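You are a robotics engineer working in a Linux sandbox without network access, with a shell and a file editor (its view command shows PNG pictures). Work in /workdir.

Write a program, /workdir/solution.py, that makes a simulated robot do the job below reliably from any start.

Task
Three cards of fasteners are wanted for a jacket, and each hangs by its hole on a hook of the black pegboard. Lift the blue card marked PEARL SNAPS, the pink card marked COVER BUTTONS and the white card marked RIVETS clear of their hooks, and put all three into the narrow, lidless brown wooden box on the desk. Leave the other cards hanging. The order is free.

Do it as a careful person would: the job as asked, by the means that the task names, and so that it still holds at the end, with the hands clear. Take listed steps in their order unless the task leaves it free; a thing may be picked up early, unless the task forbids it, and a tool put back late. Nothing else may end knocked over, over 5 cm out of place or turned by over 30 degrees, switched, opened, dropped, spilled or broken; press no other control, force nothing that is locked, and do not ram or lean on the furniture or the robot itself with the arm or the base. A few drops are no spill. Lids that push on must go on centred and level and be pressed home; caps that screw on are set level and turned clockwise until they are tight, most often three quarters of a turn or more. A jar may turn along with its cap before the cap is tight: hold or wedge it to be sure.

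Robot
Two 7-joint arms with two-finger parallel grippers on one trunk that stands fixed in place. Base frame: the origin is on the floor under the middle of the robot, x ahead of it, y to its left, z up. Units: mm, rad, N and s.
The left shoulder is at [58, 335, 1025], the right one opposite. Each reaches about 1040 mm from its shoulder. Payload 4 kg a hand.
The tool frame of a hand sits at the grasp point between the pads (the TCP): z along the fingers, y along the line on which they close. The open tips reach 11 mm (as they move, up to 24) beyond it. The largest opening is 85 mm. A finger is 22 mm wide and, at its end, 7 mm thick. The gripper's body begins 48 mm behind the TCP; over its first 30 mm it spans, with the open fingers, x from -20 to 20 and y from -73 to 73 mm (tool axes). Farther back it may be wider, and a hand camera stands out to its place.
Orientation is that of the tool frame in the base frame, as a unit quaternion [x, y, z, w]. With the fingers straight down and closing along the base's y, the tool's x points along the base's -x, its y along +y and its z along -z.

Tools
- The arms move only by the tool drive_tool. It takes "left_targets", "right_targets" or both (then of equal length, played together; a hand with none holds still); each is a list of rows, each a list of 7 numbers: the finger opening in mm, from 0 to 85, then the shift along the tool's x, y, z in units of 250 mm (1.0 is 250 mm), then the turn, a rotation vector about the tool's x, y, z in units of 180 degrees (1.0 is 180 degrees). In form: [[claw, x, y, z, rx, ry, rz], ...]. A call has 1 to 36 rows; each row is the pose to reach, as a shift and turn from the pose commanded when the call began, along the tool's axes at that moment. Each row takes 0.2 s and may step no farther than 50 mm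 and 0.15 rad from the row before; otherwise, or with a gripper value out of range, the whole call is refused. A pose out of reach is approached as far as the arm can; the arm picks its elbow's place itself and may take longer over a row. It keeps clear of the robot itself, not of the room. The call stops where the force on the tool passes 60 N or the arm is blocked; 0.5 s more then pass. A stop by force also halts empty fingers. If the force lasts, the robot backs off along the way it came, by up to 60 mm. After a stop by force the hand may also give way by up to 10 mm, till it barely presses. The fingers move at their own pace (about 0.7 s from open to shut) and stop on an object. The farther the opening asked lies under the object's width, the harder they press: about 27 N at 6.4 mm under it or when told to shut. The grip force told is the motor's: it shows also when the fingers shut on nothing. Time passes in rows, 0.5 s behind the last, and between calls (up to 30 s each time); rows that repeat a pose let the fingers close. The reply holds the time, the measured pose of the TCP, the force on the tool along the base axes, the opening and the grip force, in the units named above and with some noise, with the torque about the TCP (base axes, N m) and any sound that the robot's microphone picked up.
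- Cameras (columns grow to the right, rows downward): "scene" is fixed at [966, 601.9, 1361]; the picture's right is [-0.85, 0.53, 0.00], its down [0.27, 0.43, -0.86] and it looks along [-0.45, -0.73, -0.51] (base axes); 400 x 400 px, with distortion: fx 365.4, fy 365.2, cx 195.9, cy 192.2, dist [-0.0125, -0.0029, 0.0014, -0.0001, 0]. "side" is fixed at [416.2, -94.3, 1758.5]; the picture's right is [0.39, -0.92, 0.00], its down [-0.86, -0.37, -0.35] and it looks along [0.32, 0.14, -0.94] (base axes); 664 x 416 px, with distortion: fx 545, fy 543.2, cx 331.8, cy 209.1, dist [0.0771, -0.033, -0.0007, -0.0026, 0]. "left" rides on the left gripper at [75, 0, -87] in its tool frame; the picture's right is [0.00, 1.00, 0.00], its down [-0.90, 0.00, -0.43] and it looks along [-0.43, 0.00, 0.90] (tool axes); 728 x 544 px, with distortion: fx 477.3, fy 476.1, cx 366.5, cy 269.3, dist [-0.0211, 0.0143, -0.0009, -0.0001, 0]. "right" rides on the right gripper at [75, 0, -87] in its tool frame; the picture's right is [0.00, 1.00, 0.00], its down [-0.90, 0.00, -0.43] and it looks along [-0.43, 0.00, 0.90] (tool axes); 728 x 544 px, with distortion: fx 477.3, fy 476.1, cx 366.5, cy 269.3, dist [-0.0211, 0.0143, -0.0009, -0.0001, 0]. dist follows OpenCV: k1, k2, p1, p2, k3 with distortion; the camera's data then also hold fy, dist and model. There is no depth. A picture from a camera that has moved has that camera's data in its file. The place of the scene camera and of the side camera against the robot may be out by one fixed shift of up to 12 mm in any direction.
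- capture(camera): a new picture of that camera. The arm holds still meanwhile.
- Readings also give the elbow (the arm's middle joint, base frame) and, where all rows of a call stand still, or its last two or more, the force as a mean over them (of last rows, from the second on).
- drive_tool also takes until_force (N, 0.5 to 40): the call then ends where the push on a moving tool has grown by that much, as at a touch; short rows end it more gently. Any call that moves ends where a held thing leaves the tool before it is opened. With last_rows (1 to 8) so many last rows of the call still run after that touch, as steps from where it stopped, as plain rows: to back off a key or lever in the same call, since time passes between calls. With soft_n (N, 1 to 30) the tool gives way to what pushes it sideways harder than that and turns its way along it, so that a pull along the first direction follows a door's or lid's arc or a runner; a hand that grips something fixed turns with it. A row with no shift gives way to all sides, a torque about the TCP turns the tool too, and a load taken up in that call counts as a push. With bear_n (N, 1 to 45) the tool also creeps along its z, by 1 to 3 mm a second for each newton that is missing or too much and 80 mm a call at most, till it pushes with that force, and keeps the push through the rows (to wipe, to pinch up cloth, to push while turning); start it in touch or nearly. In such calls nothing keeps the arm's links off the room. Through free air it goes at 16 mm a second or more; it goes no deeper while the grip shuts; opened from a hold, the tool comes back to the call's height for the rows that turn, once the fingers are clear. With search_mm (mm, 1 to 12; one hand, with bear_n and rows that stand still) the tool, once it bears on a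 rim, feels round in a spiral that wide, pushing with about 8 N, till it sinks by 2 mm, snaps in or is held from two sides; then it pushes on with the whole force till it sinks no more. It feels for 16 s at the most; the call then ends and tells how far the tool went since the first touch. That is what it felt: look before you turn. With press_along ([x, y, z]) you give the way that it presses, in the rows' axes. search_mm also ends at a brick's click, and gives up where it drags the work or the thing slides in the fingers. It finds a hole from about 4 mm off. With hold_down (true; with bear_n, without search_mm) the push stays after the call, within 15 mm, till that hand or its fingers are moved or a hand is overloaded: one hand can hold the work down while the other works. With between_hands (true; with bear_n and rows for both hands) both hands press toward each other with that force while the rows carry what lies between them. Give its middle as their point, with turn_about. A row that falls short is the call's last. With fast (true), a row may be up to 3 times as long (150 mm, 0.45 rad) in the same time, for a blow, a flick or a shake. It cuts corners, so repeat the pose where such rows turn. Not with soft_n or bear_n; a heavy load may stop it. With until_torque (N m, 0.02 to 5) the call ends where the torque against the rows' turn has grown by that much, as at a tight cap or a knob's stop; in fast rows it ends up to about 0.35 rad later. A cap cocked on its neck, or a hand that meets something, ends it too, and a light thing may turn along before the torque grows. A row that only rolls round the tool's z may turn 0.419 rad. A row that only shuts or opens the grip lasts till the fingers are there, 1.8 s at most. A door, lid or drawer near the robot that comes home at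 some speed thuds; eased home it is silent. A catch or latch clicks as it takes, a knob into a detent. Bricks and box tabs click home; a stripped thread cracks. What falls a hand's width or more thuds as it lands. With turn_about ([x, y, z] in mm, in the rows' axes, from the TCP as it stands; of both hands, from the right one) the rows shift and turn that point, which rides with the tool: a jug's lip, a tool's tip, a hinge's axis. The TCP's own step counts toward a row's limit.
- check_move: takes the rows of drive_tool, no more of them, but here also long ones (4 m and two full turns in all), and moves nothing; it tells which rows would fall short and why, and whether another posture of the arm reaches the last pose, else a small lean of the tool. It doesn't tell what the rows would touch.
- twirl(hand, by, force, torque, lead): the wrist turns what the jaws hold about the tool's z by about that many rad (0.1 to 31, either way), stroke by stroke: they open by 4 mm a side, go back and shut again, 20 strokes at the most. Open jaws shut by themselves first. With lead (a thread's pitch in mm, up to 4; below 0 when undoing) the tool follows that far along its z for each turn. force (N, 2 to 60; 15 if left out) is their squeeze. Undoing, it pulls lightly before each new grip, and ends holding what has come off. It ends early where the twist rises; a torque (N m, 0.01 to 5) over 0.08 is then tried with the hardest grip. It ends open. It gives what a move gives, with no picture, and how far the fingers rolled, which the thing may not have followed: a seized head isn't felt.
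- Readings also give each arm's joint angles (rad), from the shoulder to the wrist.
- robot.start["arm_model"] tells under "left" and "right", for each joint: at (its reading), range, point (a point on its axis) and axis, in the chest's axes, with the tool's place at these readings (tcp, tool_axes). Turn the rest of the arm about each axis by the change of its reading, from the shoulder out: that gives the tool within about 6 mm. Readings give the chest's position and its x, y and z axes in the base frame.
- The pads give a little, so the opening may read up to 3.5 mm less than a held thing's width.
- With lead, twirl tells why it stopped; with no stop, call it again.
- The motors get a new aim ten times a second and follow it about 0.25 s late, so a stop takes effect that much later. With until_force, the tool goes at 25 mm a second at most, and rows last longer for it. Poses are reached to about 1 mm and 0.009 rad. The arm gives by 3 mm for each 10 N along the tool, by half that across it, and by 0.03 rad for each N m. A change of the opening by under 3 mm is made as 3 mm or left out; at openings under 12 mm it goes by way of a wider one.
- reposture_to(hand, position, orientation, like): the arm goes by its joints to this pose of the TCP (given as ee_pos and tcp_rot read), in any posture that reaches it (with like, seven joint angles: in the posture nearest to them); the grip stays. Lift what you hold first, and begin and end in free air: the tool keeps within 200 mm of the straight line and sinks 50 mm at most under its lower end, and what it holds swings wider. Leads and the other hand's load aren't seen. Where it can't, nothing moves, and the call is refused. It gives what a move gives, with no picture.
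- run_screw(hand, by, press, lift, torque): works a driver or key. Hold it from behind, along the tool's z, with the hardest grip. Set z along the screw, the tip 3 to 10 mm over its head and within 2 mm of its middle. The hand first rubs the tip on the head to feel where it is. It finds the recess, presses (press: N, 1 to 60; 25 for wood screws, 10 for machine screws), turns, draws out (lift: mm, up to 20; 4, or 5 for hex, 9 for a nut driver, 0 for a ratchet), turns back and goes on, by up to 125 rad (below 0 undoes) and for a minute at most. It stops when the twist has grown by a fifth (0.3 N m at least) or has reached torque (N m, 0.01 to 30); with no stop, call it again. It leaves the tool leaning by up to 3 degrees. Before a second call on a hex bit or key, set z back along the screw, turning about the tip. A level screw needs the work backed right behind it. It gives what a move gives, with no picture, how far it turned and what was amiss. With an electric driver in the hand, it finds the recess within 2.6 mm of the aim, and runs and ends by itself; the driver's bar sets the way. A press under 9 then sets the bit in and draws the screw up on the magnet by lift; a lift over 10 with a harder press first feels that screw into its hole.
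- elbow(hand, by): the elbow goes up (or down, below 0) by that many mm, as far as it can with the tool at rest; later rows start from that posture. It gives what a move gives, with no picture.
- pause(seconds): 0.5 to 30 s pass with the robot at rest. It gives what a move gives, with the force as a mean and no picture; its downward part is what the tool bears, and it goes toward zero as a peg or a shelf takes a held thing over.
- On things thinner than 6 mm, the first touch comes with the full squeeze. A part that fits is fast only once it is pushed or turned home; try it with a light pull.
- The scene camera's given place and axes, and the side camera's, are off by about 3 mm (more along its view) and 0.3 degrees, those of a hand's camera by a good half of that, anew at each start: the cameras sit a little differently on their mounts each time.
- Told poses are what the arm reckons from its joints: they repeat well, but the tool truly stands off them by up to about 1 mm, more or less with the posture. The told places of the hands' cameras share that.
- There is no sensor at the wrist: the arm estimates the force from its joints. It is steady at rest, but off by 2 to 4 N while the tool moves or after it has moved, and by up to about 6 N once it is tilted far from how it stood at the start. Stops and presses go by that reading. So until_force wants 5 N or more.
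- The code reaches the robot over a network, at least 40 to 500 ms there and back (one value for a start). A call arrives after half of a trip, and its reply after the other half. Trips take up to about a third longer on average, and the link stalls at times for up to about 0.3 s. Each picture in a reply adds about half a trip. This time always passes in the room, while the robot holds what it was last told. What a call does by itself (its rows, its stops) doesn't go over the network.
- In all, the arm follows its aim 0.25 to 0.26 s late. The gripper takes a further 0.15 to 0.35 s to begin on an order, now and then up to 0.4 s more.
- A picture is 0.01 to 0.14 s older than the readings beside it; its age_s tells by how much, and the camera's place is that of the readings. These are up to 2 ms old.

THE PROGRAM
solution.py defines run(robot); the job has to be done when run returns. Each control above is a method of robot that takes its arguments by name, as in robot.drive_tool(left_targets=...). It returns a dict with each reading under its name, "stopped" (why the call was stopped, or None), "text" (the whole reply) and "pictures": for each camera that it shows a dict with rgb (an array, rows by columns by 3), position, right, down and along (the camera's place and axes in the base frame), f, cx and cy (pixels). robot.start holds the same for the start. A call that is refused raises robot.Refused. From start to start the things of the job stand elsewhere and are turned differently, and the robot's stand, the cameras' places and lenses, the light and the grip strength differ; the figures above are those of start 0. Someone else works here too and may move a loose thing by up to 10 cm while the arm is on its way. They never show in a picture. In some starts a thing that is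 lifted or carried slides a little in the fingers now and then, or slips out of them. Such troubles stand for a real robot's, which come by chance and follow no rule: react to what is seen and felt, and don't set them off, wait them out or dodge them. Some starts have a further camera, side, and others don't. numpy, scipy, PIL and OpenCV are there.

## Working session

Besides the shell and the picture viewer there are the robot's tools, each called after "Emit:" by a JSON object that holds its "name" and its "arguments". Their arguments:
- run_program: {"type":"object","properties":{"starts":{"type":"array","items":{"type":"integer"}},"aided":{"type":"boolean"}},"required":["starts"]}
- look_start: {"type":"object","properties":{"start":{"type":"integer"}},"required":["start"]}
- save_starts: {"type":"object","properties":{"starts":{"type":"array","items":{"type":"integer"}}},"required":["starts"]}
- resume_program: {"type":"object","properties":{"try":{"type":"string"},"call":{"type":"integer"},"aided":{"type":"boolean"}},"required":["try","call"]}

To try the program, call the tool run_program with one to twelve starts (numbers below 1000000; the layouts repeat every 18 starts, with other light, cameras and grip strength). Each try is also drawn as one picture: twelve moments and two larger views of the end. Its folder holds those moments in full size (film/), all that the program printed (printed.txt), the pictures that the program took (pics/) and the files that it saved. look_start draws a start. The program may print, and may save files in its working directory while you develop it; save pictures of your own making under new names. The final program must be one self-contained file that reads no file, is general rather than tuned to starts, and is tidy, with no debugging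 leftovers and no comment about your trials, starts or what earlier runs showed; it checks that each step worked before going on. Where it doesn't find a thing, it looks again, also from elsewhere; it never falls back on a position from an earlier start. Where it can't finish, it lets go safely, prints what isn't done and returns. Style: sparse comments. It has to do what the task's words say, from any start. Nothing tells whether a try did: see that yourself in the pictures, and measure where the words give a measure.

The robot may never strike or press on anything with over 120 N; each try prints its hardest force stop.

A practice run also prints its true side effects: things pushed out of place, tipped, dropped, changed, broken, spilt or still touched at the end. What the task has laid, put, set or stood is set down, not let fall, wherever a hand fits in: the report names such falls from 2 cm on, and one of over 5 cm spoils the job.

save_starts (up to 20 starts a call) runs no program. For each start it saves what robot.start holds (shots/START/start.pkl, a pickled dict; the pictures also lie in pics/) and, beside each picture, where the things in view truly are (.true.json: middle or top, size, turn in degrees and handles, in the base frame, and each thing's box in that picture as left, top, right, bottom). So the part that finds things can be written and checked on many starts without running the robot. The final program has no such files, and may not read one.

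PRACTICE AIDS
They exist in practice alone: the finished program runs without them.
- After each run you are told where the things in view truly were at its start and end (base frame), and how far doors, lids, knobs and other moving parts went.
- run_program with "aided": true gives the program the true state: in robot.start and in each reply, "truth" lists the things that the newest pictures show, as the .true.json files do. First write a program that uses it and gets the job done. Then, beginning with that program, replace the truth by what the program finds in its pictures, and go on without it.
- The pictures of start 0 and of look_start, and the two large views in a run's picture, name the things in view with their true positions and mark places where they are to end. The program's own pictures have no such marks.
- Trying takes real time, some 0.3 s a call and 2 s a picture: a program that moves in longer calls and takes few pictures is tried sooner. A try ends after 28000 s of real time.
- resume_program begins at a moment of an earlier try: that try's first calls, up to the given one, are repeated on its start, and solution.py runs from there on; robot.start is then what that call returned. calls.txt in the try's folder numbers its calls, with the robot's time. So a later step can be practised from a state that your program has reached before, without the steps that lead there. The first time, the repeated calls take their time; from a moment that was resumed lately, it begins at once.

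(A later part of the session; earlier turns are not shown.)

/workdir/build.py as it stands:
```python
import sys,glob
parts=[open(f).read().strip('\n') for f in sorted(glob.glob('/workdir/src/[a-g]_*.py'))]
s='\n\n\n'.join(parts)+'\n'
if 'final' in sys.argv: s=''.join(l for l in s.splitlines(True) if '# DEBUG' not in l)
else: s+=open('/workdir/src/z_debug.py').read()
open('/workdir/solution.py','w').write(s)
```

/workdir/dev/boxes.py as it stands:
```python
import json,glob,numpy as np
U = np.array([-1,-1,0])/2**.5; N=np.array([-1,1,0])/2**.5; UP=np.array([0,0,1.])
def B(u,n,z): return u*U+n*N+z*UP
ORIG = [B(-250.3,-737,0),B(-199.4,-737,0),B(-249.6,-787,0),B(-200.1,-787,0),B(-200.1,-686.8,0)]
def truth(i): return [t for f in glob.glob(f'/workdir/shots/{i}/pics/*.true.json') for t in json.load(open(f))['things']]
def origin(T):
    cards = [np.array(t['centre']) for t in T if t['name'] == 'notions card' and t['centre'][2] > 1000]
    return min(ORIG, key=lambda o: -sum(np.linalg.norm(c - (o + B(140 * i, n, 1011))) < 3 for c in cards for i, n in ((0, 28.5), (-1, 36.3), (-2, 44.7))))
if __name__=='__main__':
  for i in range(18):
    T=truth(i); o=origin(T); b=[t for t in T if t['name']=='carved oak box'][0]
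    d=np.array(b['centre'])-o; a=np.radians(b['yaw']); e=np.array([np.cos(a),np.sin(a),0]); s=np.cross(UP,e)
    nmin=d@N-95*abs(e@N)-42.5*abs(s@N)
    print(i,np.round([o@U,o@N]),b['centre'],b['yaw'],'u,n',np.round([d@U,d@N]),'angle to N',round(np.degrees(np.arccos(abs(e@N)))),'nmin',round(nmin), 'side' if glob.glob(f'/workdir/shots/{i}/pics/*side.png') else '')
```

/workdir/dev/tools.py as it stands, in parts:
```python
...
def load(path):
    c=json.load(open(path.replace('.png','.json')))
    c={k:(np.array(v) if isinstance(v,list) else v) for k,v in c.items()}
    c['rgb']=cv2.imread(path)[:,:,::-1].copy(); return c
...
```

```bash
cd /workdir; cut -c1-260 runs/032_start2008/log.txt
```

```text
   1 left 1.2 [ 359.4  110.6 1189.9] off 0.2 0.002 [ 0.58  0.15 -0.07  1.23  0.01  1.76  2.5 ] sw 0.04 [2.9 0.3 1.6] 85.1 0.0 
   1 left 3.1 [ 318.9  159.4 1147. ] off 0.4 0.004 [ 0.28  0.05  0.14  1.59 -0.43  1.69  2.4 ] sw 0.01 [3.5 0.2 2.5] 85.1 0.0 
   1 left 5.7 [ 397.8  189.7 1154.6] off 0.8 0.005 [ 0.02  0.16  0.34  1.68 -0.83  1.7   2.28] sw -0.05 [ 3.4 -0.2  5.6] 85.1 0.1 
   1 left 7.5 [ 561.9  308.4 1192.1] off 0.9 0.003 [-0.27  0.45  0.46  1.55 -1.35  1.8   2.06] sw -0.20 [ 2.5 -1.3  4.6] 85.1 0.0 
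   1 pic ['left'] ['stopped', 'text', 'taken', 'truth', 'pictures']
   4 survey 7 [None, 'RIVETS', 'COVER BUTTONS', 'PEARL SNAPS'] [ 565.33 -465.17 1064.65] [-0.71  0.71  0.  ]
   4 right 12.1 [ 368.4 -275.2 1139.7] off 0.1 0.000 [ 2.04 -0.51  1.2   1.59  0.48  1.73  2.33] sw 0.84 [-0.6  0.   1.6] 85.1 0.0 
   6 box guess [ 784.14 -126.11  793.5 ] 0.49
   6 right 15.7 [ 460.6 -241.3 1094.5] off 0.3 0.004 [ 2.15 -0.27  1.62  1.68  0.4   1.26  1.61] sw 0.38 [ 0.  -1.   1.3] 85.1 0.1 
   6 elbow right 0.28 (np.float64(0.16081128341858425), np.float64(0.0020701082690865267))
   6 right 19.1 [ 553.1 -201.9 1061. ] off 1.3 0.002 [ 2.66 -0.26  2.17  1.74  0.52  0.87  0.56] sw 0.25 [ 0.5 -1.2  1.4] 85.1 0.2 
   6 right 21.4 [ 637.8 -138.8 1038.6] off 0.8 0.003 [ 2.87 -0.43  2.27  1.75  1.02  0.61 -0.85] sw 0.36 [ 1.2 -1.2  0.5] 85.1 0.1 
   6 elbow right 0.26 (np.float64(0.642359563898417), np.float64(0.0023995098906423678))
   6 pic ['left'] 
   6 pic ['right'] 
   7 box True [ 789.06 -123.72  793.5 ] 0.79 ('err', array([ 1.66,  0.15, -0.26]))
   7 right 25.2 [ 637.6 -139.3 1038.9] off 0.7 0.000 [ 2.98 -0.39  2.44  1.75  0.9   0.55 -0.76] sw 0.26 [ 0.4 -1.3  0.4] 85.1 0.0 
   7 right 27.6 [ 546.1 -201.4  992.6] off 0.5 0.002 [ 2.85 -0.45  2.07  1.96  1.22  0.99 -0.38] sw 0.43 [ 1.  -1.3  1.5] 85.1 0.0 
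   7 elbow right 0.24 (np.float64(0.7355101897801927), np.float64(0.0028765152184669876))
   7 right 31.2 [ 494.6 -251.8 1005.3] off 1.0 0.003 [ 2.95 -0.48  1.98  2.13  1.38  1.38  0.09] sw 0.48 [ 1.4 -2.2  0.6] 85.1 0.0 
   7 elbow right 0.43 (np.float64(1.0203517623037317), np.float64(0.002975295710368794))
   7 right 34.4 [ 480.6 -248.9 1059.4] off 9.5 0.091 [ 3.06 -0.76  1.68  2.25  1.56  2.05  0.51] sw 0.86 [ 1.1 -1.3  0.8] 85.1 0.1 
   7 chest axes: [[1.0, 0.0, 0.0], [0.0, 1.0, 0.0], [0.0, 0.0, 1.0]]
   7 right 35.2 [ 483.5 -247.1 1060.1] off 40.6 0.087 [ 3.06 -0.76  1.68  2.24  1.57  2.05  0.53] sw 0.86 [ 1.5 -1.7  0.6] 85.1 0.1 
   7 chest axes: [[1.0, 0.0, 0.0], [0.0, 1.0, 0.0], [0.0, 0.0, 1.0]]
   7 right 36.1 [ 482.3 -246.7 1062.3] off 14.1 0.075 [ 3.06 -0.76  1.68  2.24  1.57  2.05  0.53] sw 0.86 [ 1.5 -1.3  0. ] 85.1 0.1 
   7 chest axes: [[1.0, 0.0, 0.0], [0.0, 1.0, 0.0], [0.0, 0.0, 1.0]]
   7 right 36.9 [ 486.9 -243.5 1062.2] off 133.4 0.072 [ 3.06 -0.77  1.68  2.23  1.58  2.05  0.56] sw 0.86 [ 1.1 -1.5  0.8] 85.1 0.0 
   7 chest axes: [[1.0, 0.0, 0.0], [0.0, 1.0, 0.0], [0.0, 0.0, 1.0]]
   7 right 37.8 [ 489.3 -241.3 1061.7] off 191.7 0.143 [ 3.06 -0.77  1.68  2.21  1.58  2.04  0.57] sw 0.86 [ 1.3 -1.7  1.1] 85.1 0.0 
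   7 chest axes: [[1.0, 0.0, 0.0], [0.0, 1.0, 0.0001], [0.0, -0.0001, 1.0]]
   7 right 38.6 [ 489.4 -241.4 1059.1] off 74.0 0.077 [ 3.06 -0.77  1.68  2.23  1.59  2.04  0.56] sw 0.87 [ 1.9 -2.1  1.7] 85.1 0.0 
   7 chest axes: [[1.0, 0.0, 0.0], [0.0, 1.0, 0.0], [0.0, 0.0, 1.0]]
   7 right 39.4 [ 492.  -240.1 1057.5] off 145.5 0.075 [ 3.06 -0.79  1.68  2.21  1.6   2.05  0.58] sw 0.89 [ 0.7 -1.2  1.7] 85.1 0.1 
   7 chest axes: [[1.0, 0.0, 0.0], [0.0, 1.0, 0.0], [0.0, 0.0, 1.0]]
   7 right 40.3 [ 495.6 -238.2 1055.8] off 192.3 0.149 [ 3.06 -0.79  1.69  2.21  1.61  2.05  0.58] sw 0.89 [ 1.7 -1.2  1. ] 85.1 0.0 
   7 chest axes: [[1.0, 0.0, 0.0], [0.0, 1.0, 0.0], [0.0, 0.0, 1.0]]
   7 bring trouble it was not found on the pegboard
   7 right 41.1 [ 495.5 -238.2 1056. ] off 0.2 0.000 [ 3.06 -0.79  1.69  2.21  1.61  2.05  0.58] sw 0.89 [ 1.9 -1.1  1. ] 85.1 0.0 
   7 right 42.0 [ 487.5 -242.8 1062.9] off 9.2 0.045 [ 3.06 -0.77  1.67  2.24  1.59  2.05  0.59] sw 0.87 [ 1.5 -1.6  0.8] 85.1 0.0 
   7 chest axes: [[1.0, 0.0, 0.0], [0.0, 1.0, 0.0], [0.0, 0.0, 1.0]]
   7 right 42.8 [ 490.4 -241.2 1063.8] off 31.4 0.044 [ 3.06 -0.77  1.67  2.23  1.6   2.05  0.6 ] sw 0.87 [ 1.6 -1.   0.7] 85.1 0.0 
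   7 chest axes: [[1.0, 0.0, 0.0], [0.0, 1.0, 0.0], [0.0, 0.0, 1.0]]
```

Emit:
{"name": "save_starts", "arguments": {"starts": [2008,1000,316,334,2026,2044]}}

```text
shots/2008: start.pkl, pics/000_scene.true.json, pics/000_right.true.json, pics/000_left.true.json, pics/000_side.true.json
shots/1000: start.pkl, pics/000_scene.true.json, pics/000_right.true.json, pics/000_left.true.json, pics/000_side.true.json
shots/316: start.pkl, pics/000_scene.true.json, pics/000_right.true.json, pics/000_left.true.json, pics/000_side.true.json
shots/334: start.pkl, pics/000_scene.true.json, pics/000_right.true.json, pics/000_left.true.json, pics/000_side.true.json
shots/2026: start.pkl, pics/000_scene.true.json, pics/000_right.true.json, pics/000_left.true.json, pics/000_side.true.json
shots/2044: start.pkl, pics/000_scene.true.json, pics/000_right.true.json, pics/000_left.true.json, pics/000_side.true.json
```

```bash
cd /workdir; python3 - <<'E'
import pickle,glob,numpy as np,os
np.set_printoptions(precision=2,suppress=True,linewidth=200)
rows=[]
for d in sorted(glob.glob('shots/*'),key=lambda d:(int(d.split('/')[1])%18,int(d.split('/')[1]))):
    s=pickle.load(open(d+'/start.pkl','rb')); n=int(d.split('/')[1])
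    print(n%18,n,np.array(s['right_joint angles']),np.round(s['right_ee_pos']),np.array(s['left_joint angles'])[:3])
print(s['arm_model']['right']['range'])
E
```

```text
0 0 [-0.02  0.35 -0.68  1.5   0.22  1.37  2.47] [ 438. -141. 1049.] [-0.42  0.28 -0.69]
0 18 [-0.43  0.08  0.25  1.64 -0.02  1.43 -2.45] [ 335. -543. 1089.] [-0.52  0.41 -1.02]
0 306 [-0.45  0.08  0.23  1.64 -0.02  1.43 -2.46] [ 334. -542. 1090.] [-0.13  0.2  -0.61]
0 324 [-0.47  0.09  0.22  1.66 -0.02  1.4  -2.46] [ 336. -542. 1081.] [-0.44  0.4  -1.21]
1 1 [-0.71  0.07  0.14  1.52 -0.01  1.55 -2.29] [ 292. -586. 1128.] [ 0.15  0.3  -0.47]
1 19 [-1.07  0.1  -0.23  1.64  0.02  1.41 -2.3 ] [ 285. -594. 1085.] [-0.13  0.3  -0.78]
1 307 [-0.89  0.09 -0.02  1.65  0.    1.4  -2.27] [ 285. -595. 1080.] [-0.05  0.43 -0.52]
1 325 [-0.79  0.09  0.09  1.69 -0.01  1.37 -2.26] [ 284. -594. 1071.] [ 0.24  0.36 -0.44]
2 2 [-0.89  0.09 -0.04  1.62  0.    1.43 -2.29] [ 289. -591. 1091.] [-0.08  0.49 -0.66]
2 20 [-0.89  0.09 -0.04  1.64  0.    1.41 -2.29] [ 289. -592. 1085.] [-0.04  0.29 -0.64]
2 308 [-0.96  0.1  -0.12  1.7   0.01  1.33 -2.3 ] [ 288. -592. 1061.] [ 0.3   0.36 -0.36]
2 326 [-1.05  0.1  -0.22  1.67  0.02  1.38 -2.31] [ 288. -592. 1074.] [-0.07  0.55 -0.75]
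3 3 [-0.38  0.38 -1.1   1.54  0.34  1.43  2.4 ] [ 423. -180. 1066.] [ 0.09  0.29 -0.51]
3 309 [-0.87  0.08 -0.04  1.47  0.    1.59 -2.31] [ 293. -586. 1143.] [ 0.03  0.28 -0.56]
3 327 [-0.35  0.39 -1.1   1.49  0.35  1.47  2.39] [ 426. -173. 1078.] [ 0.06  0.34 -0.57]
4 4 [-0.79  0.08  0.01  1.52  0.    1.54 -2.34] [ 303. -579. 1124.] [ 0.01  0.33 -0.62]
4 22 [-0.12  0.29 -0.7   1.52  0.18  1.4   2.55] [ 426. -171. 1068.] [-0.06  0.29 -0.66]
4 310 [-0.83  0.08 -0.03  1.51  0.01  1.55 -2.34] [ 302. -579. 1129.] [-0.2   0.2  -0.66]
4 328 [-0.79  0.1   0.01  1.7  -0.    1.35 -2.34] [ 303. -579. 1065.] [-0.15  0.28 -0.75]
5 5 [-0.76  0.08  0.01  1.51 -0.    1.55 -2.37] [ 309. -571. 1129.] [ 0.    0.38 -0.37]
5 311 [-0.94  0.09  0.14  1.66 -0.01  1.39 -2.06] [ 230. -636. 1078.] [ 0.07  0.24 -0.47]
5 329 [-0.47  0.1   0.35  1.22 -0.04  1.83 -2.33] [ 311. -572. 1214.] [-0.19  0.47 -0.75]
6 6 [-0.81  0.08 -0.01  1.58  0.    1.48 -2.33] [ 301. -581. 1106.] [-0.17  0.28 -0.79]
6 312 [-0.88  0.1  -0.08  1.65  0.01  1.4  -2.34] [ 302. -581. 1081.] [ 0.03  0.37 -0.64]
6 330 [-0.83  0.09 -0.02  1.64  0.    1.41 -2.33] [ 302. -581. 1085.] [-0.02  0.31 -0.63]
7 7 [-0.64  0.07  0.2   1.4  -0.02  1.67 -2.3 ] [ 296. -583. 1164.] [ 0.01  0.34 -0.68]
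7 25 [-0.67  0.11  0.18  1.16 -0.02  1.87 -2.3 ] [ 298. -584. 1226.] [ 0.11  0.38 -0.58]
7 313 [-0.51  0.08  0.35  1.4  -0.02  1.67 -2.29] [ 298. -583. 1167.] [ 0.02  0.33 -0.65]
7 331 [-1.2   0.1  -0.1   1.67  0.01  1.38 -2.04] [ 216. -642. 1072.] [ 0.15  0.27 -0.42]
7 511 [-0.49  0.12  0.41  1.12 -0.05  1.91 -2.27] [ 299. -584. 1238.] [ 0.01  0.3  -0.58]
8 8 [ 0.04  0.3  -0.6   1.27  0.17  1.62  2.53] [ 436. -148. 1134.] [-0.02  0.29 -0.61]
8 26 [-0.71  0.09  0.06  1.66 -0.01  1.39 -2.37] [ 312. -570. 1078.] [-0.25  0.39 -0.99]
8 314 [-0.69  0.09  0.08  1.66 -0.01  1.39 -2.37] [ 312. -569. 1077.] [-0.46  0.28 -1.08]
8 332 [-0.72  0.08  0.04  1.55 -0.    1.51 -2.37] [ 312. -569. 1118.] [-0.08  0.3  -0.73]
9 9 [-0.81  0.08 -0.02  1.51  0.    1.55 -2.34] [ 304. -578. 1128.] [-0.15  0.2  -0.61]
9 27 [-0.82  0.11 -0.02  1.75  0.    1.29 -2.34] [ 302. -578. 1046.] [-0.03  0.4  -0.76]
9 315 [-0.79  0.09  0.01  1.64  0.    1.42 -2.34] [ 303. -578. 1087.] [ 0.02  0.37 -0.68]
9 333 [-0.72  0.08  0.09  1.61 -0.01  1.45 -2.33] [ 301. -577. 1097.] [-0.1   0.26 -0.67]
10 10 [-0.86  0.09  0.08  1.67 -0.01  1.39 -2.21] [ 269. -606. 1078.] [ 0.06  0.38 -0.62]
10 28 [-0.84  0.08  0.1   1.64 -0.01  1.42 -2.21] [ 269. -605. 1086.] [ 0.03  0.32 -0.62]
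10 316 [-0.99  0.1  -0.07  1.73  0.01  1.31 -2.22] [ 269. -605. 1051.] [ 0.08  0.32 -0.56]
10 334 [-1.1   0.08 -0.19  1.48  0.02  1.58 -2.23] [ 268. -605. 1138.] [ 0.14  0.35 -0.55]
10 1000 [-0.99  0.09 -0.07  1.63  0.01  1.42 -2.22] [ 269. -606. 1088.] [ 0.14  0.34 -0.54]
10 2008 [ 2.04 -0.51  1.2   1.59  0.48  1.73  2.33] [ 368. -275. 1140.] [ 0.58  0.14 -0.06]
10 2026 [-0.92  0.62 -1.62  1.56  0.62  1.61  2.46] [ 435. -326. 1076.] [ 0.25  0.35 -0.41]
10 2044 [-0.99  0.09 -0.07  1.64  0.01  1.41 -2.22] [ 270. -606. 1084.] [-0.17  0.53 -0.83]
11 11 [-0.89  0.1  -0.07  1.72  0.01  1.32 -2.32] [ 295. -585. 1055.] [-0.09  0.26 -0.65]
11 317 [-0.84  0.09 -0.01  1.66  0.    1.39 -2.31] [ 296. -586. 1078.] [ 0.44  0.15 -0.24]
11 335 [-0.76  0.09  0.08  1.67 -0.01  1.38 -2.3 ] [ 294. -585. 1076.] [ 0.41  0.13 -0.24]
12 12 [-0.86  0.08 -0.04  1.45  0.    1.61 -2.32] [ 298. -584. 1148.] [-0.15  0.23 -0.65]
12 300 [-0.81  0.08  0.01  1.47  0.    1.59 -2.32] [ 299. -584. 1140.] [ 0.15  0.27 -0.4 ]
12 318 [-0.89  0.11 -0.07  1.75  0.01  1.28 -2.33] [ 298. -583. 1044.] [ 0.18  0.33 -0.47]
12 336 [-0.74  0.08  0.09  1.55 -0.01  1.51 -2.31] [ 297. -583. 1116.] [-0.13  0.24 -0.68]
13 13 [-0.58  0.08  0.15  1.51 -0.01  1.55 -2.41] [ 324. -557. 1129.] [-0.06  0.2  -0.54]
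13 31 [ 0.07  0.36 -0.6   1.46  0.2   1.38  2.47] [ 442. -128. 1052.] [-0.14  0.19 -0.59]
13 301 [-0.58  0.08  0.14  1.59 -0.01  1.48 -2.41] [ 324. -558. 1104.] [-0.12  0.27 -0.35]
13 319 [-0.61  0.09  0.12  1.69 -0.01  1.37 -2.41] [ 321. -556. 1071.] [-0.48  0.19 -0.95]
13 337 [-0.65  0.08  0.07  1.47 -0.01  1.59 -2.42] [ 324. -556. 1142.] [-0.09  0.29 -0.7 ]
14 14 [-0.91  0.1  -0.07  1.72  0.01  1.32 -2.31] [ 291. -589. 1055.] [ 0.07  0.32 -0.53]
14 302 [-0.88  0.09 -0.04  1.65  0.    1.41 -2.3 ] [ 290. -589. 1083.] [ 0.2   0.37 -0.51]
14 320 [-1.01  0.09 -0.18  1.62  0.02  1.44 -2.31] [ 290. -589. 1092.] [-0.12  0.3  -0.74]
14 338 [-1.    0.08 -0.17  1.45  0.02  1.61 -2.31] [ 290. -589. 1147.] [-0.07  0.55 -0.75]
15 15 [-0.84  0.09 -0.02  1.67  0.    1.38 -2.32] [ 296. -584. 1073.] [-0.1   0.27 -0.68]
15 303 [-0.91  0.08 -0.09  1.51  0.01  1.55 -2.33] [ 297. -584. 1128.] [ 0.12  0.34 -0.52]
15 321 [-0.81  0.1   0.01  1.72  0.    1.33 -2.32] [ 296. -583. 1058.] [-0.03  0.32 -0.68]
15 339 [-0.81  0.1   0.01  1.71 -0.    1.33 -2.32] [ 297. -584. 1059.] [ 0.15  0.32 -0.46]
16 16 [-0.73  0.08  0.05  1.57 -0.    1.49 -2.36] [ 309. -575. 1110.] [-0.16  0.18 -0.59]
16 304 [-0.02  0.32 -0.64  1.49  0.19  1.39  2.51] [ 434. -151. 1061.] [ 0.03  0.35 -0.64]
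16 322 [-0.78  0.08 -0.    1.49  0.    1.57 -2.37] [ 309. -573. 1136.] [ 0.02  0.26 -0.56]
17 17 [-0.78  0.08  0.04  1.41 -0.    1.66 -2.32] [ 299. -582. 1162.] [ 0.01  0.29 -0.58]
17 35 [-0.47  0.08  0.39  1.35 -0.03  1.72 -2.29] [ 299. -582. 1180.] [ 0.02  0.51 -0.58]
17 305 [-0.62  0.07  0.22  1.4  -0.02  1.67 -2.3 ] [ 298. -582. 1165.] [ 0.09  0.3  -0.53]
17 323 [-0.41  0.07  0.42  1.62 -0.03  1.46 -2.32] [ 305. -573. 1098.] [-0.12  0.3  -0.77]
[[-3.05433, 3.05433], [-2.19911, 2.19911], [-3.05433, 3.05433], [0.03491, 2.53073], [-3.05433, 3.05433], [-2.04204, 2.04204], [-3.05433, 3.05433]]
```

Emit:
{"name": "save_starts", "arguments": {"starts": [3016,3034,3052,3070,3088,3106,3124,3142,3160,3178,3196,3214,3232,3250,3268,3286,3304,3322,3340,3358]}}

```text
shots/3016: start.pkl, pics/000_scene.true.json, pics/000_right.true.json, pics/000_left.true.json, pics/000_side.true.json
shots/3034: start.pkl, pics/000_scene.true.json, pics/000_right.true.json, pics/000_left.true.json, pics/000_side.true.json
shots/3052: start.pkl, pics/000_scene.true.json, pics/000_right.true.json, pics/000_left.true.json, pics/000_side.true.json
shots/3070: start.pkl, pics/000_scene.true.json, pics/000_right.true.json, pics/000_left.true.json, pics/000_side.true.json
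shots/3088: start.pkl, pics/000_scene.true.json, pics/000_right.true.json, pics/000_left.true.json, pics/000_side.true.json
shots/3106: start.pkl, pics/000_scene.true.json, pics/000_right.true.json, pics/000_left.true.json, pics/000_side.true.json
shots/3124: start.pkl, pics/000_scene.true.json, pics/000_right.true.json, pics/000_left.true.json, pics/000_side.true.json
shots/3142: start.pkl, pics/000_scene.true.json, pics/000_right.true.json, pics/000_left.true.json, pics/000_side.true.json
shots/3160: start.pkl, pics/000_scene.true.json, pics/000_right.true.json, pics/000_left.true.json, pics/000_side.true.json
shots/3178: start.pkl, pics/000_scene.true.json, pics/000_right.true.json, pics/000_left.true.json, pics/000_side.true.json
shots/3196: start.pkl, pics/000_scene.true.json, pics/000_right.true.json, pics/000_left.true.json, pics/000_side.true.json
shots/3214: start.pkl, pics/000_scene.true.json, pics/000_right.true.json, pics/000_left.true.json, pics/000_side.true.json
shots/3232: start.pkl, pics/000_scene.true.json, pics/000_right.true.json, pics/000_left.true.json, pics/000_side.true.json
shots/3250: start.pkl, pics/000_scene.true.json, pics/000_right.true.json, pics/000_left.true.json, pics/000_side.true.json
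shots/3268: start.pkl, pics/000_scene.true.json, pics/000_right.true.json, pics/000_left.true.json, pics/000_side.true.json
shots/3286: start.pkl, pics/000_scene.true.json, pics/000_right.true.json, pics/000_left.true.json, pics/000_side.true.json
shots/3304: start.pkl, pics/000_scene.true.json, pics/000_right.true.json, pics/000_left.true.json, pics/000_side.true.json
shots/3322: start.pkl, pics/000_scene.true.json, pics/000_right.true.json, pics/000_left.true.json, pics/000_side.true.json
shots/3340: start.pkl, pics/000_scene.true.json, pics/000_right.true.json, pics/000_left.true.json, pics/000_side.true.json
shots/3358: start.pkl, pics/000_scene.true.json, pics/000_right.true.json, pics/000_left.true.json, pics/000_side.true.json
```

Emit:
{"name": "save_starts", "arguments": {"starts": [4000,4001,4002,4003,4004,4005,4006,4007,4008,4009,4010,4011,4012,4013,4014,4015,4016,4017,4018,4019]}}

```text
shots/4000: start.pkl, pics/000_scene.true.json, pics/000_right.true.json, pics/000_left.true.json, pics/000_side.true.json
shots/4001: start.pkl, pics/000_scene.true.json, pics/000_right.true.json, pics/000_left.true.json, pics/000_side.true.json
shots/4002: start.pkl, pics/000_scene.true.json, pics/000_right.true.json, pics/000_left.true.json, pics/000_side.true.json
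shots/4003: start.pkl, pics/000_scene.true.json, pics/000_right.true.json, pics/000_left.true.json, pics/000_side.true.json
shots/4004: start.pkl, pics/000_scene.true.json, pics/000_right.true.json, pics/000_left.true.json, pics/000_side.true.json
shots/4005: start.pkl, pics/000_scene.true.json, pics/000_right.true.json, pics/000_left.true.json, pics/000_side.true.json
shots/4006: start.pkl, pics/000_scene.true.json, pics/000_right.true.json, pics/000_left.true.json, pics/000_side.true.json
shots/4007: start.pkl, pics/000_scene.true.json, pics/000_right.true.json, pics/000_left.true.json, pics/000_side.true.json
shots/4008: start.pkl, pics/000_scene.true.json, pics/000_right.true.json, pics/000_left.true.json, pics/000_side.true.json
shots/4009: start.pkl, pics/000_scene.true.json, pics/000_right.true.json, pics/000_left.true.json, pics/000_side.true.json
shots/4010: start.pkl, pics/000_scene.true.json, pics/000_right.true.json, pics/000_left.true.json, pics/000_side.true.json
shots/4011: start.pkl, pics/000_scene.true.json, pics/000_right.true.json, pics/000_left.true.json, pics/000_side.true.json
shots/4012: start.pkl, pics/000_scene.true.json, pics/000_right.true.json, pics/000_left.true.json, pics/000_side.true.json
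shots/4013: start.pkl, pics/000_scene.true.json, pics/000_right.true.json, pics/000_left.true.json, pics/000_side.true.json
shots/4014: start.pkl, pics/000_scene.true.json, pics/000_right.true.json, pics/000_left.true.json, pics/000_side.true.json
shots/4015: start.pkl, pics/000_scene.true.json, pics/000_right.true.json, pics/000_left.true.json, pics/000_side.true.json
shots/4016: start.pkl, pics/000_scene.true.json, pics/000_right.true.json, pics/000_left.true.json, pics/000_side.true.json
shots/4017: start.pkl, pics/000_scene.true.json, pics/000_right.true.json, pics/000_left.true.json, pics/000_side.true.json
shots/4018: start.pkl, pics/000_scene.true.json, pics/000_right.true.json, pics/000_left.true.json, pics/000_side.true.json
shots/4019: start.pkl, pics/000_scene.true.json, pics/000_right.true.json, pics/000_left.true.json, pics/000_side.true.json
```

Emit:
{"name": "save_starts", "arguments": {"starts": [4020,4021,4022,4023,4024,4025,4026,4027,4028,4029,4030,4031,4032,4033,4034,4035,4036,4037,4038,4039]}}

```text
shots/4020: start.pkl, pics/000_scene.true.json, pics/000_right.true.json, pics/000_left.true.json, pics/000_side.true.json
shots/4021: start.pkl, pics/000_scene.true.json, pics/000_right.true.json, pics/000_left.true.json, pics/000_side.true.json
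shots/4022: start.pkl, pics/000_scene.true.json, pics/000_right.true.json, pics/000_left.true.json, pics/000_side.true.json
shots/4023: start.pkl, pics/000_scene.true.json, pics/000_right.true.json, pics/000_left.true.json, pics/000_side.true.json
shots/4024: start.pkl, pics/000_scene.true.json, pics/000_right.true.json, pics/000_left.true.json, pics/000_side.true.json
shots/4025: start.pkl, pics/000_scene.true.json, pics/000_right.true.json, pics/000_left.true.json, pics/000_side.true.json
shots/4026: start.pkl, pics/000_scene.true.json, pics/000_right.true.json, pics/000_left.true.json, pics/000_side.true.json
shots/4027: start.pkl, pics/000_scene.true.json, pics/000_right.true.json, pics/000_left.true.json, pics/000_side.true.json
shots/4028: start.pkl, pics/000_scene.true.json, pics/000_right.true.json, pics/000_left.true.json, pics/000_side.true.json
shots/4029: start.pkl, pics/000_scene.true.json, pics/000_right.true.json, pics/000_left.true.json, pics/000_side.true.json
shots/4030: start.pkl, pics/000_scene.true.json, pics/000_right.true.json, pics/000_left.true.json, pics/000_side.true.json
shots/4031: start.pkl, pics/000_scene.true.json, pics/000_right.true.json, pics/000_left.true.json, pics/000_side.true.json
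shots/4032: start.pkl, pics/000_scene.true.json, pics/000_right.true.json, pics/000_left.true.json, pics/000_side.true.json
shots/4033: start.pkl, pics/000_scene.true.json, pics/000_right.true.json, pics/000_left.true.json, pics/000_side.true.json
shots/4034: start.pkl, pics/000_scene.true.json, pics/000_right.true.json, pics/000_left.true.json, pics/000_side.true.json
shots/4035: start.pkl, pics/000_scene.true.json, pics/000_right.true.json, pics/000_left.true.json, pics/000_side.true.json
shots/4036: start.pkl, pics/000_scene.true.json, pics/000_right.true.json, pics/000_left.true.json, pics/000_side.true.json
shots/4037: start.pkl, pics/000_scene.true.json, pics/000_right.true.json, pics/000_left.true.json, pics/000_side.true.json
shots/4038: start.pkl, pics/000_scene.true.json, pics/000_right.true.json, pics/000_left.true.json, pics/000_side.true.json
shots/4039: start.pkl, pics/000_scene.true.json, pics/000_right.true.json, pics/000_left.true.json, pics/000_side.true.json
```

Emit:
{"name": "save_starts", "arguments": {"starts": [4040,4041,4042,4043,4044,4045,4046,4047,4048,4049,4050,4051,4052,4053,4054,4055,4056,4057,4058,4059]}}

```text
shots/4040: start.pkl, pics/000_scene.true.json, pics/000_right.true.json, pics/000_left.true.json, pics/000_side.true.json
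shots/4041: start.pkl, pics/000_scene.true.json, pics/000_right.true.json, pics/000_left.true.json, pics/000_side.true.json
shots/4042: start.pkl, pics/000_scene.true.json, pics/000_right.true.json, pics/000_left.true.json, pics/000_side.true.json
shots/4043: start.pkl, pics/000_scene.true.json, pics/000_right.true.json, pics/000_left.true.json, pics/000_side.true.json
shots/4044: start.pkl, pics/000_scene.true.json, pics/000_right.true.json, pics/000_left.true.json, pics/000_side.true.json
shots/4045: start.pkl, pics/000_scene.true.json, pics/000_right.true.json, pics/000_left.true.json, pics/000_side.true.json
shots/4046: start.pkl, pics/000_scene.true.json, pics/000_right.true.json, pics/000_left.true.json, pics/000_side.true.json
shots/4047: start.pkl, pics/000_scene.true.json, pics/000_right.true.json, pics/000_left.true.json, pics/000_side.true.json
shots/4048: start.pkl, pics/000_scene.true.json, pics/000_right.true.json, pics/000_left.true.json, pics/000_side.true.json
shots/4049: start.pkl, pics/000_scene.true.json, pics/000_right.true.json, pics/000_left.true.json, pics/000_side.true.json
shots/4050: start.pkl, pics/000_scene.true.json, pics/000_right.true.json, pics/000_left.true.json, pics/000_side.true.json
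shots/4051: start.pkl, pics/000_scene.true.json, pics/000_right.true.json, pics/000_left.true.json, pics/000_side.true.json
shots/4052: start.pkl, pics/000_scene.true.json, pics/000_right.true.json, pics/000_left.true.json, pics/000_side.true.json
shots/4053: start.pkl, pics/000_scene.true.json, pics/000_right.true.json, pics/000_left.true.json, pics/000_side.true.json
shots/4054: start.pkl, pics/000_scene.true.json, pics/000_right.true.json, pics/000_left.true.json, pics/000_side.true.json
shots/4055: start.pkl, pics/000_scene.true.json, pics/000_right.true.json, pics/000_left.true.json, pics/000_side.true.json
shots/4056: start.pkl, pics/000_scene.true.json, pics/000_right.true.json, pics/000_left.true.json, pics/000_side.true.json
shots/4057: start.pkl, pics/000_scene.true.json, pics/000_right.true.json, pics/000_left.true.json, pics/000_side.true.json
shots/4058: start.pkl, pics/000_scene.true.json, pics/000_right.true.json, pics/000_left.true.json, pics/000_side.true.json
shots/4059: start.pkl, pics/000_scene.true.json, pics/000_right.true.json, pics/000_left.true.json, pics/000_side.true.json
```

Emit:
{"name": "save_starts", "arguments": {"starts": [4060,4061,4062,4063,4064,4065,4066,4067,4068,4069,4070,4071,4072,4073,4074,4075,4076,4077,4078,4079]}}

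```text
shots/4060: start.pkl, pics/000_scene.true.json, pics/000_right.true.json, pics/000_left.true.json, pics/000_side.true.json
shots/4061: start.pkl, pics/000_scene.true.json, pics/000_right.true.json, pics/000_left.true.json, pics/000_side.true.json
shots/4062: start.pkl, pics/000_scene.true.json, pics/000_right.true.json, pics/000_left.true.json, pics/000_side.true.json
shots/4063: start.pkl, pics/000_scene.true.json, pics/000_right.true.json, pics/000_left.true.json, pics/000_side.true.json
shots/4064: start.pkl, pics/000_scene.true.json, pics/000_right.true.json, pics/000_left.true.json, pics/000_side.true.json
shots/4065: start.pkl, pics/000_scene.true.json, pics/000_right.true.json, pics/000_left.true.json, pics/000_side.true.json
shots/4066: start.pkl, pics/000_scene.true.json, pics/000_right.true.json, pics/000_left.true.json, pics/000_side.true.json
shots/4067: start.pkl, pics/000_scene.true.json, pics/000_right.true.json, pics/000_left.true.json, pics/000_side.true.json
shots/4068: start.pkl, pics/000_scene.true.json, pics/000_right.true.json, pics/000_left.true.json, pics/000_side.true.json
shots/4069: start.pkl, pics/000_scene.true.json, pics/000_right.true.json, pics/000_left.true.json, pics/000_side.true.json
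shots/4070: start.pkl, pics/000_scene.true.json, pics/000_right.true.json, pics/000_left.true.json, pics/000_side.true.json
shots/4071: start.pkl, pics/000_scene.true.json, pics/000_right.true.json, pics/000_left.true.json, pics/000_side.true.json
shots/4072: start.pkl, pics/000_scene.true.json, pics/000_right.true.json, pics/000_left.true.json, pics/000_side.true.json
shots/4073: start.pkl, pics/000_scene.true.json, pics/000_right.true.json, pics/000_left.true.json, pics/000_side.true.json
shots/4074: start.pkl, pics/000_scene.true.json, pics/000_right.true.json, pics/000_left.true.json, pics/000_side.true.json
shots/4075: start.pkl, pics/000_scene.true.json, pics/000_right.true.json, pics/000_left.true.json, pics/000_side.true.json
shots/4076: start.pkl, pics/000_scene.true.json, pics/000_right.true.json, pics/000_left.true.json, pics/000_side.true.json
shots/4077: start.pkl, pics/000_scene.true.json, pics/000_right.true.json, pics/000_left.true.json, pics/000_side.true.json
shots/4078: start.pkl, pics/000_scene.true.json, pics/000_right.true.json, pics/000_left.true.json, pics/000_side.true.json
shots/4079: start.pkl, pics/000_scene.true.json, pics/000_right.true.json, pics/000_left.true.json, pics/000_side.true.json
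```

Emit:
{"name": "save_starts", "arguments": {"starts": [4080,4081,4082,4083,4084,4085,4086,4087,4088,4089,4090,4091,4092,4093,4094,4095,4096,4097,4098,4099]}}

```text
shots/4080: start.pkl, pics/000_scene.true.json, pics/000_right.true.json, pics/000_left.true.json, pics/000_side.true.json
shots/4081: start.pkl, pics/000_scene.true.json, pics/000_right.true.json, pics/000_left.true.json, pics/000_side.true.json
shots/4082: start.pkl, pics/000_scene.true.json, pics/000_right.true.json, pics/000_left.true.json, pics/000_side.true.json
shots/4083: start.pkl, pics/000_scene.true.json, pics/000_right.true.json, pics/000_left.true.json, pics/000_side.true.json
shots/4084: start.pkl, pics/000_scene.true.json, pics/000_right.true.json, pics/000_left.true.json, pics/000_side.true.json
shots/4085: start.pkl, pics/000_scene.true.json, pics/000_right.true.json, pics/000_left.true.json, pics/000_side.true.json
shots/4086: start.pkl, pics/000_scene.true.json, pics/000_right.true.json, pics/000_left.true.json, pics/000_side.true.json
shots/4087: start.pkl, pics/000_scene.true.json, pics/000_right.true.json, pics/000_left.true.json, pics/000_side.true.json
shots/4088: start.pkl, pics/000_scene.true.json, pics/000_right.true.json, pics/000_left.true.json, pics/000_side.true.json
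shots/4089: start.pkl, pics/000_scene.true.json, pics/000_right.true.json, pics/000_left.true.json, pics/000_side.true.json
shots/4090: start.pkl, pics/000_scene.true.json, pics/000_right.true.json, pics/000_left.true.json, pics/000_side.true.json
shots/4091: start.pkl, pics/000_scene.true.json, pics/000_right.true.json, pics/000_left.true.json, pics/000_side.true.json
shots/4092: start.pkl, pics/000_scene.true.json, pics/000_right.true.json, pics/000_left.true.json, pics/000_side.true.json
shots/4093: start.pkl, pics/000_scene.true.json, pics/000_right.true.json, pics/000_left.true.json, pics/000_side.true.json
shots/4094: start.pkl, pics/000_scene.true.json, pics/000_right.true.json, pics/000_left.true.json, pics/000_side.true.json
shots/4095: start.pkl, pics/000_scene.true.json, pics/000_right.true.json, pics/000_left.true.json, pics/000_side.true.json
shots/4096: start.pkl, pics/000_scene.true.json, pics/000_right.true.json, pics/000_left.true.json, pics/000_side.true.json
shots/4097: start.pkl, pics/000_scene.true.json, pics/000_right.true.json, pics/000_left.true.json, pics/000_side.true.json
shots/4098: start.pkl, pics/000_scene.true.json, pics/000_right.true.json, pics/000_left.true.json, pics/000_side.true.json
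shots/4099: start.pkl, pics/000_scene.true.json, pics/000_right.true.json, pics/000_left.true.json, pics/000_side.true.json
```

```bash
cd /workdir; grep -l reposture dev/*.py src/*.py runs/*/solution.py 2>/dev/null | head; cat > dev/post.py <<'E'
import pickle,glob,numpy as np,sys
np.set_printoptions(precision=2,suppress=True,linewidth=200)
n0=0; L=[]
for d in sorted(glob.glob('/workdir/shots/*'),key=lambda d:(int(d.split('/')[-1])%18,int(d.split('/')[-1]))):
    s=pickle.load(open(d+'/start.pkl','rb')); n=int(d.split('/')[-1]); r,l=np.array(s['right_joint angles']),np.array(s['left_joint angles']); n0+=1; L.append(l)
    home=abs(r[1]-.1)<.06 and r[6]<0 and abs(r[0])<1.4
    alt=-.5<r[0]<.3 and .2<r[1]<.45 and r[6]>0
    if not(home or alt): print(n%18,n,'R',r,np.round(s['right_ee_pos']),np.round(s['right_tcp_rot'],2))
    if abs(l[0])>.9 or l[1]<0.05 or abs(l[2])>1.4 or l[6]<0 or l[5]<1: print(n%18,n,'L',l,np.round(s['left_ee_pos']))
print(n0,np.min(L,0),np.max(L,0))
E
python3 dev/post.py
```

```text
dev/e2.py
dev/m1.py
runs/004_start0/solution.py
runs/005_start0/solution.py
runs/006_start5/solution.py
0 4032 L [-0.59  0.43 -1.43  1.44  0.43  1.62  2.34] [ 411.  206. 1120.]
1 4069 R [-0.78  0.57 -1.41  1.57  0.56  1.48  2.48] [ 454. -298. 1049.] [0. 1. 0. 0.]
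2 4034 R [ 0.68  0.52  1.17  1.43 -0.48  1.5  -2.67] [ 514. -340. 1053.] [0. 1. 0. 0.]
4 4000 R [-0.14  0.48 -0.72  1.34  0.31  1.43  2.58] [ 509. -190. 1047.] [-0.  1.  0.  0.]
5 4019 R [-1.63  0.71 -1.97  1.33  0.73  2.02  3.06] [ 309. -572. 1176.] [0. 1. 0. 0.]
9 4077 R [-0.13  0.5  -0.72  1.35  0.32  1.42  2.56] [ 510. -187. 1042.] [0. 1. 0. 0.]
10 2008 R [ 2.04 -0.51  1.2   1.59  0.48  1.73  2.33] [ 368. -275. 1140.] [0. 1. 0. 0.]
10 2026 R [-0.92  0.62 -1.62  1.56  0.62  1.61  2.46] [ 435. -326. 1076.] [0. 1. 0. 0.]
10 3142 R [-0.9   0.53 -1.49  1.54  0.52  1.55  2.56] [ 438. -322. 1080.] [ 0.  1. -0.  0.]
10 3250 R [-0.87  0.6  -1.56  1.55  0.6   1.58  2.47] [ 443. -315. 1073.] [0. 1. 0. 0.]
10 4042 R [ 2.05 -0.51  1.21  1.6   0.48  1.72  2.33] [ 370. -274. 1134.] [0. 1. 0. 0.]
16 4066 L [-0.64  0.42 -1.41  1.55  0.42  1.53  2.36] [ 408.  212. 1090.]
193 [-0.68  0.13 -1.43  1.17 -0.02  1.35  2.34] [0.77 0.66 0.11 1.57 0.64 1.65 2.92]
```

```bash
cd /workdir; grep -n -B3 -A6 reposture runs/006_start5/solution.py | head -60; grep -n reposture runs/00[456]*/calls.txt | head; grep -i -h -A3 repost runs/00[456]*/printed.txt | head -20; python3 build.py; cd dev; (timeout 560 python3 fake2.py q 4032 4069 4034 4000 4019 4077 > f1.txt 2>&1 & timeout 560 python3 fake2.py q 2008 2026 3142 3250 4042 4066 > f2.txt 2>&1 & wait); cat f1.txt f2.txt | cut -c1-260
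```

```text
158-        for t in r.get('truth', []):
159-            if t['name'] in ('notions card', 'carved oak box'): print('    ', tag, t['name'], (np.array(t['centre']) - o) @ BF, t['yaw'], t['tilt'], t['foot_top_z'])
160-    def swing(h, p, Q, q):
161:        r = robot.reposture_to(hand=h.side, position=list(map(float, p)), orientation=Rot.from_matrix(Q).as_quat().tolist(), like=list(map(float, q)))
162-        h.take(r); h.cp, h.cR = np.array(p, float), Q
163-        print('swing', h.side, r['t'], h.p, h.q, np.array(q), r['stopped'])
164-    cards = [np.array(t['centre']) for t in robot.start['truth'] if t['name'] == 'notions card' and t['centre'][2] > 1000]
165-    o = min(ORIG, key=lambda o: sum(np.linalg.norm(c - (o + B(0, 28.5, 1011))) < 3 for c in cards) * -1)
166-    box = [t for t in robot.start['truth'] if t['name'] == 'carved oak box'][0]
167-    bc = np.array(box['centre']); ba = rot(UP, box['yaw'])[:, 0]
runs/004_start0/calls.txt:14:14 26.4 s reposture_to
runs/005_start0/calls.txt:2:2 14.3 s reposture_to
runs/006_start5/calls.txt:2:2 18.2 s reposture_to
runs/006_start5/calls.txt:4:4 36.0 s reposture_to
    r = robot.reposture_to(hand=h.side, position=list(map(float, p)), orientation=Rot.from_matrix(Q).as_quat().tolist(), like=list(map(float, q)))
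    return self._answer()
           ~~~~~~~~~~~~^^
4032  170 s 24 88 cpu 12 elb=154 sew=36 mach=88 board=8 tray=9 nb=7 j6=0.28 sw=[-0.1, 0.3] lim=0.27 elbows=6 [(-1, -1, 20, 0, 0, 35)] ['ee cards are in the box.']
4069  175 s 24 91 cpu 7 elb=154 sew=112 mach=90 board=8 tray=9 nb=7 j6=0.29 sw=[-0.07, 0.75] lim=0.15 elbows=8 [(-1, -1, 20, 0, 0, 34)] ['ee cards are in the box.']
4034  149 s 24 79 cpu 7 elb=164 sew=95 mach=104 board=8 tray=9 nb=7 j6=0.11 sw=[-0.57, 0.28] lim=0.21 elbows=3 [(-1, 1, 20, 0, 0, 51)] ['ee cards are in the box.']
4000  175 s 24 91 cpu 6 elb=157 sew=100 mach=35 board=8 tray=9 nb=7 j6=0.28 sw=[-0.26, 0.4] lim=0.05 elbows=8 [(1, 1, 20, 0, 0, 41)] ['ee cards are in the box.']
4019  196 s 24 107 cpu 7 elb=70 sew=101 mach=88 board=8 tray=9 nb=7 j6=0.21 sw=[-0.29, 1.29] lim=-1.48 elbows=25 [(1, 1, 20, 0, 0, 36)] ['ee cards are in the box.']
4077  157 s 24 83 cpu 5 elb=173 sew=19 mach=59 board=8 tray=9 nb=7 j6=0.22 sw=[-0.04, 0.41] lim=-0.01 elbows=3 [(1, -1, 20, 0, 0, 39)] ['ee cards are in the box.']
2008  180 s 24 99 cpu 7 elb=83 sew=120 mach=85 board=8 tray=9 nb=7 j6=0.37 sw=[-0.06, 0.85] lim=-0.68 elbows=24 [(-1, 1, 32, 7, 0, 102)] ['ee cards are in the box.']
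2026  146 s 24 77 cpu 10 elb=139 sew=116 mach=83 board=8 tray=9 nb=7 j6=0.26 sw=[0.02, 0.89] lim=0.15 elbows=2 [(-1, 1, 32, 7, 0, 102)] ['ee cards are in the box.']
3142  146 s 24 77 cpu 9 elb=138 sew=116 mach=83 board=8 tray=9 nb=7 j6=0.27 sw=[0.02, 0.72] lim=0.15 elbows=2 [(-1, 1, 32, 7, 0, 102)] ['ee cards are in the box.']
3250  146 s 24 77 cpu 6 elb=138 sew=116 mach=83 board=8 tray=9 nb=7 j6=0.26 sw=[0.02, 0.84] lim=0.15 elbows=2 [(-1, 1, 32, 7, 0, 102)] ['ee cards are in the box.']
4042  179 s 24 98 cpu 6 elb=86 sew=120 mach=85 board=8 tray=9 nb=7 j6=0.37 sw=[-0.06, 0.84] lim=-0.69 elbows=23 [(-1, 1, 32, 7, 0, 102)] ['ee cards are in the box.']
4066  165 s 24 86 cpu 6 elb=162 sew=113 mach=66 board=8 tray=9 nb=7 j6=0.25 sw=[-0.02, 0.29] lim=0.27 elbows=7 [(-1, -1, 20, 0, 0, 36)] ['ee cards are in the box.']
```

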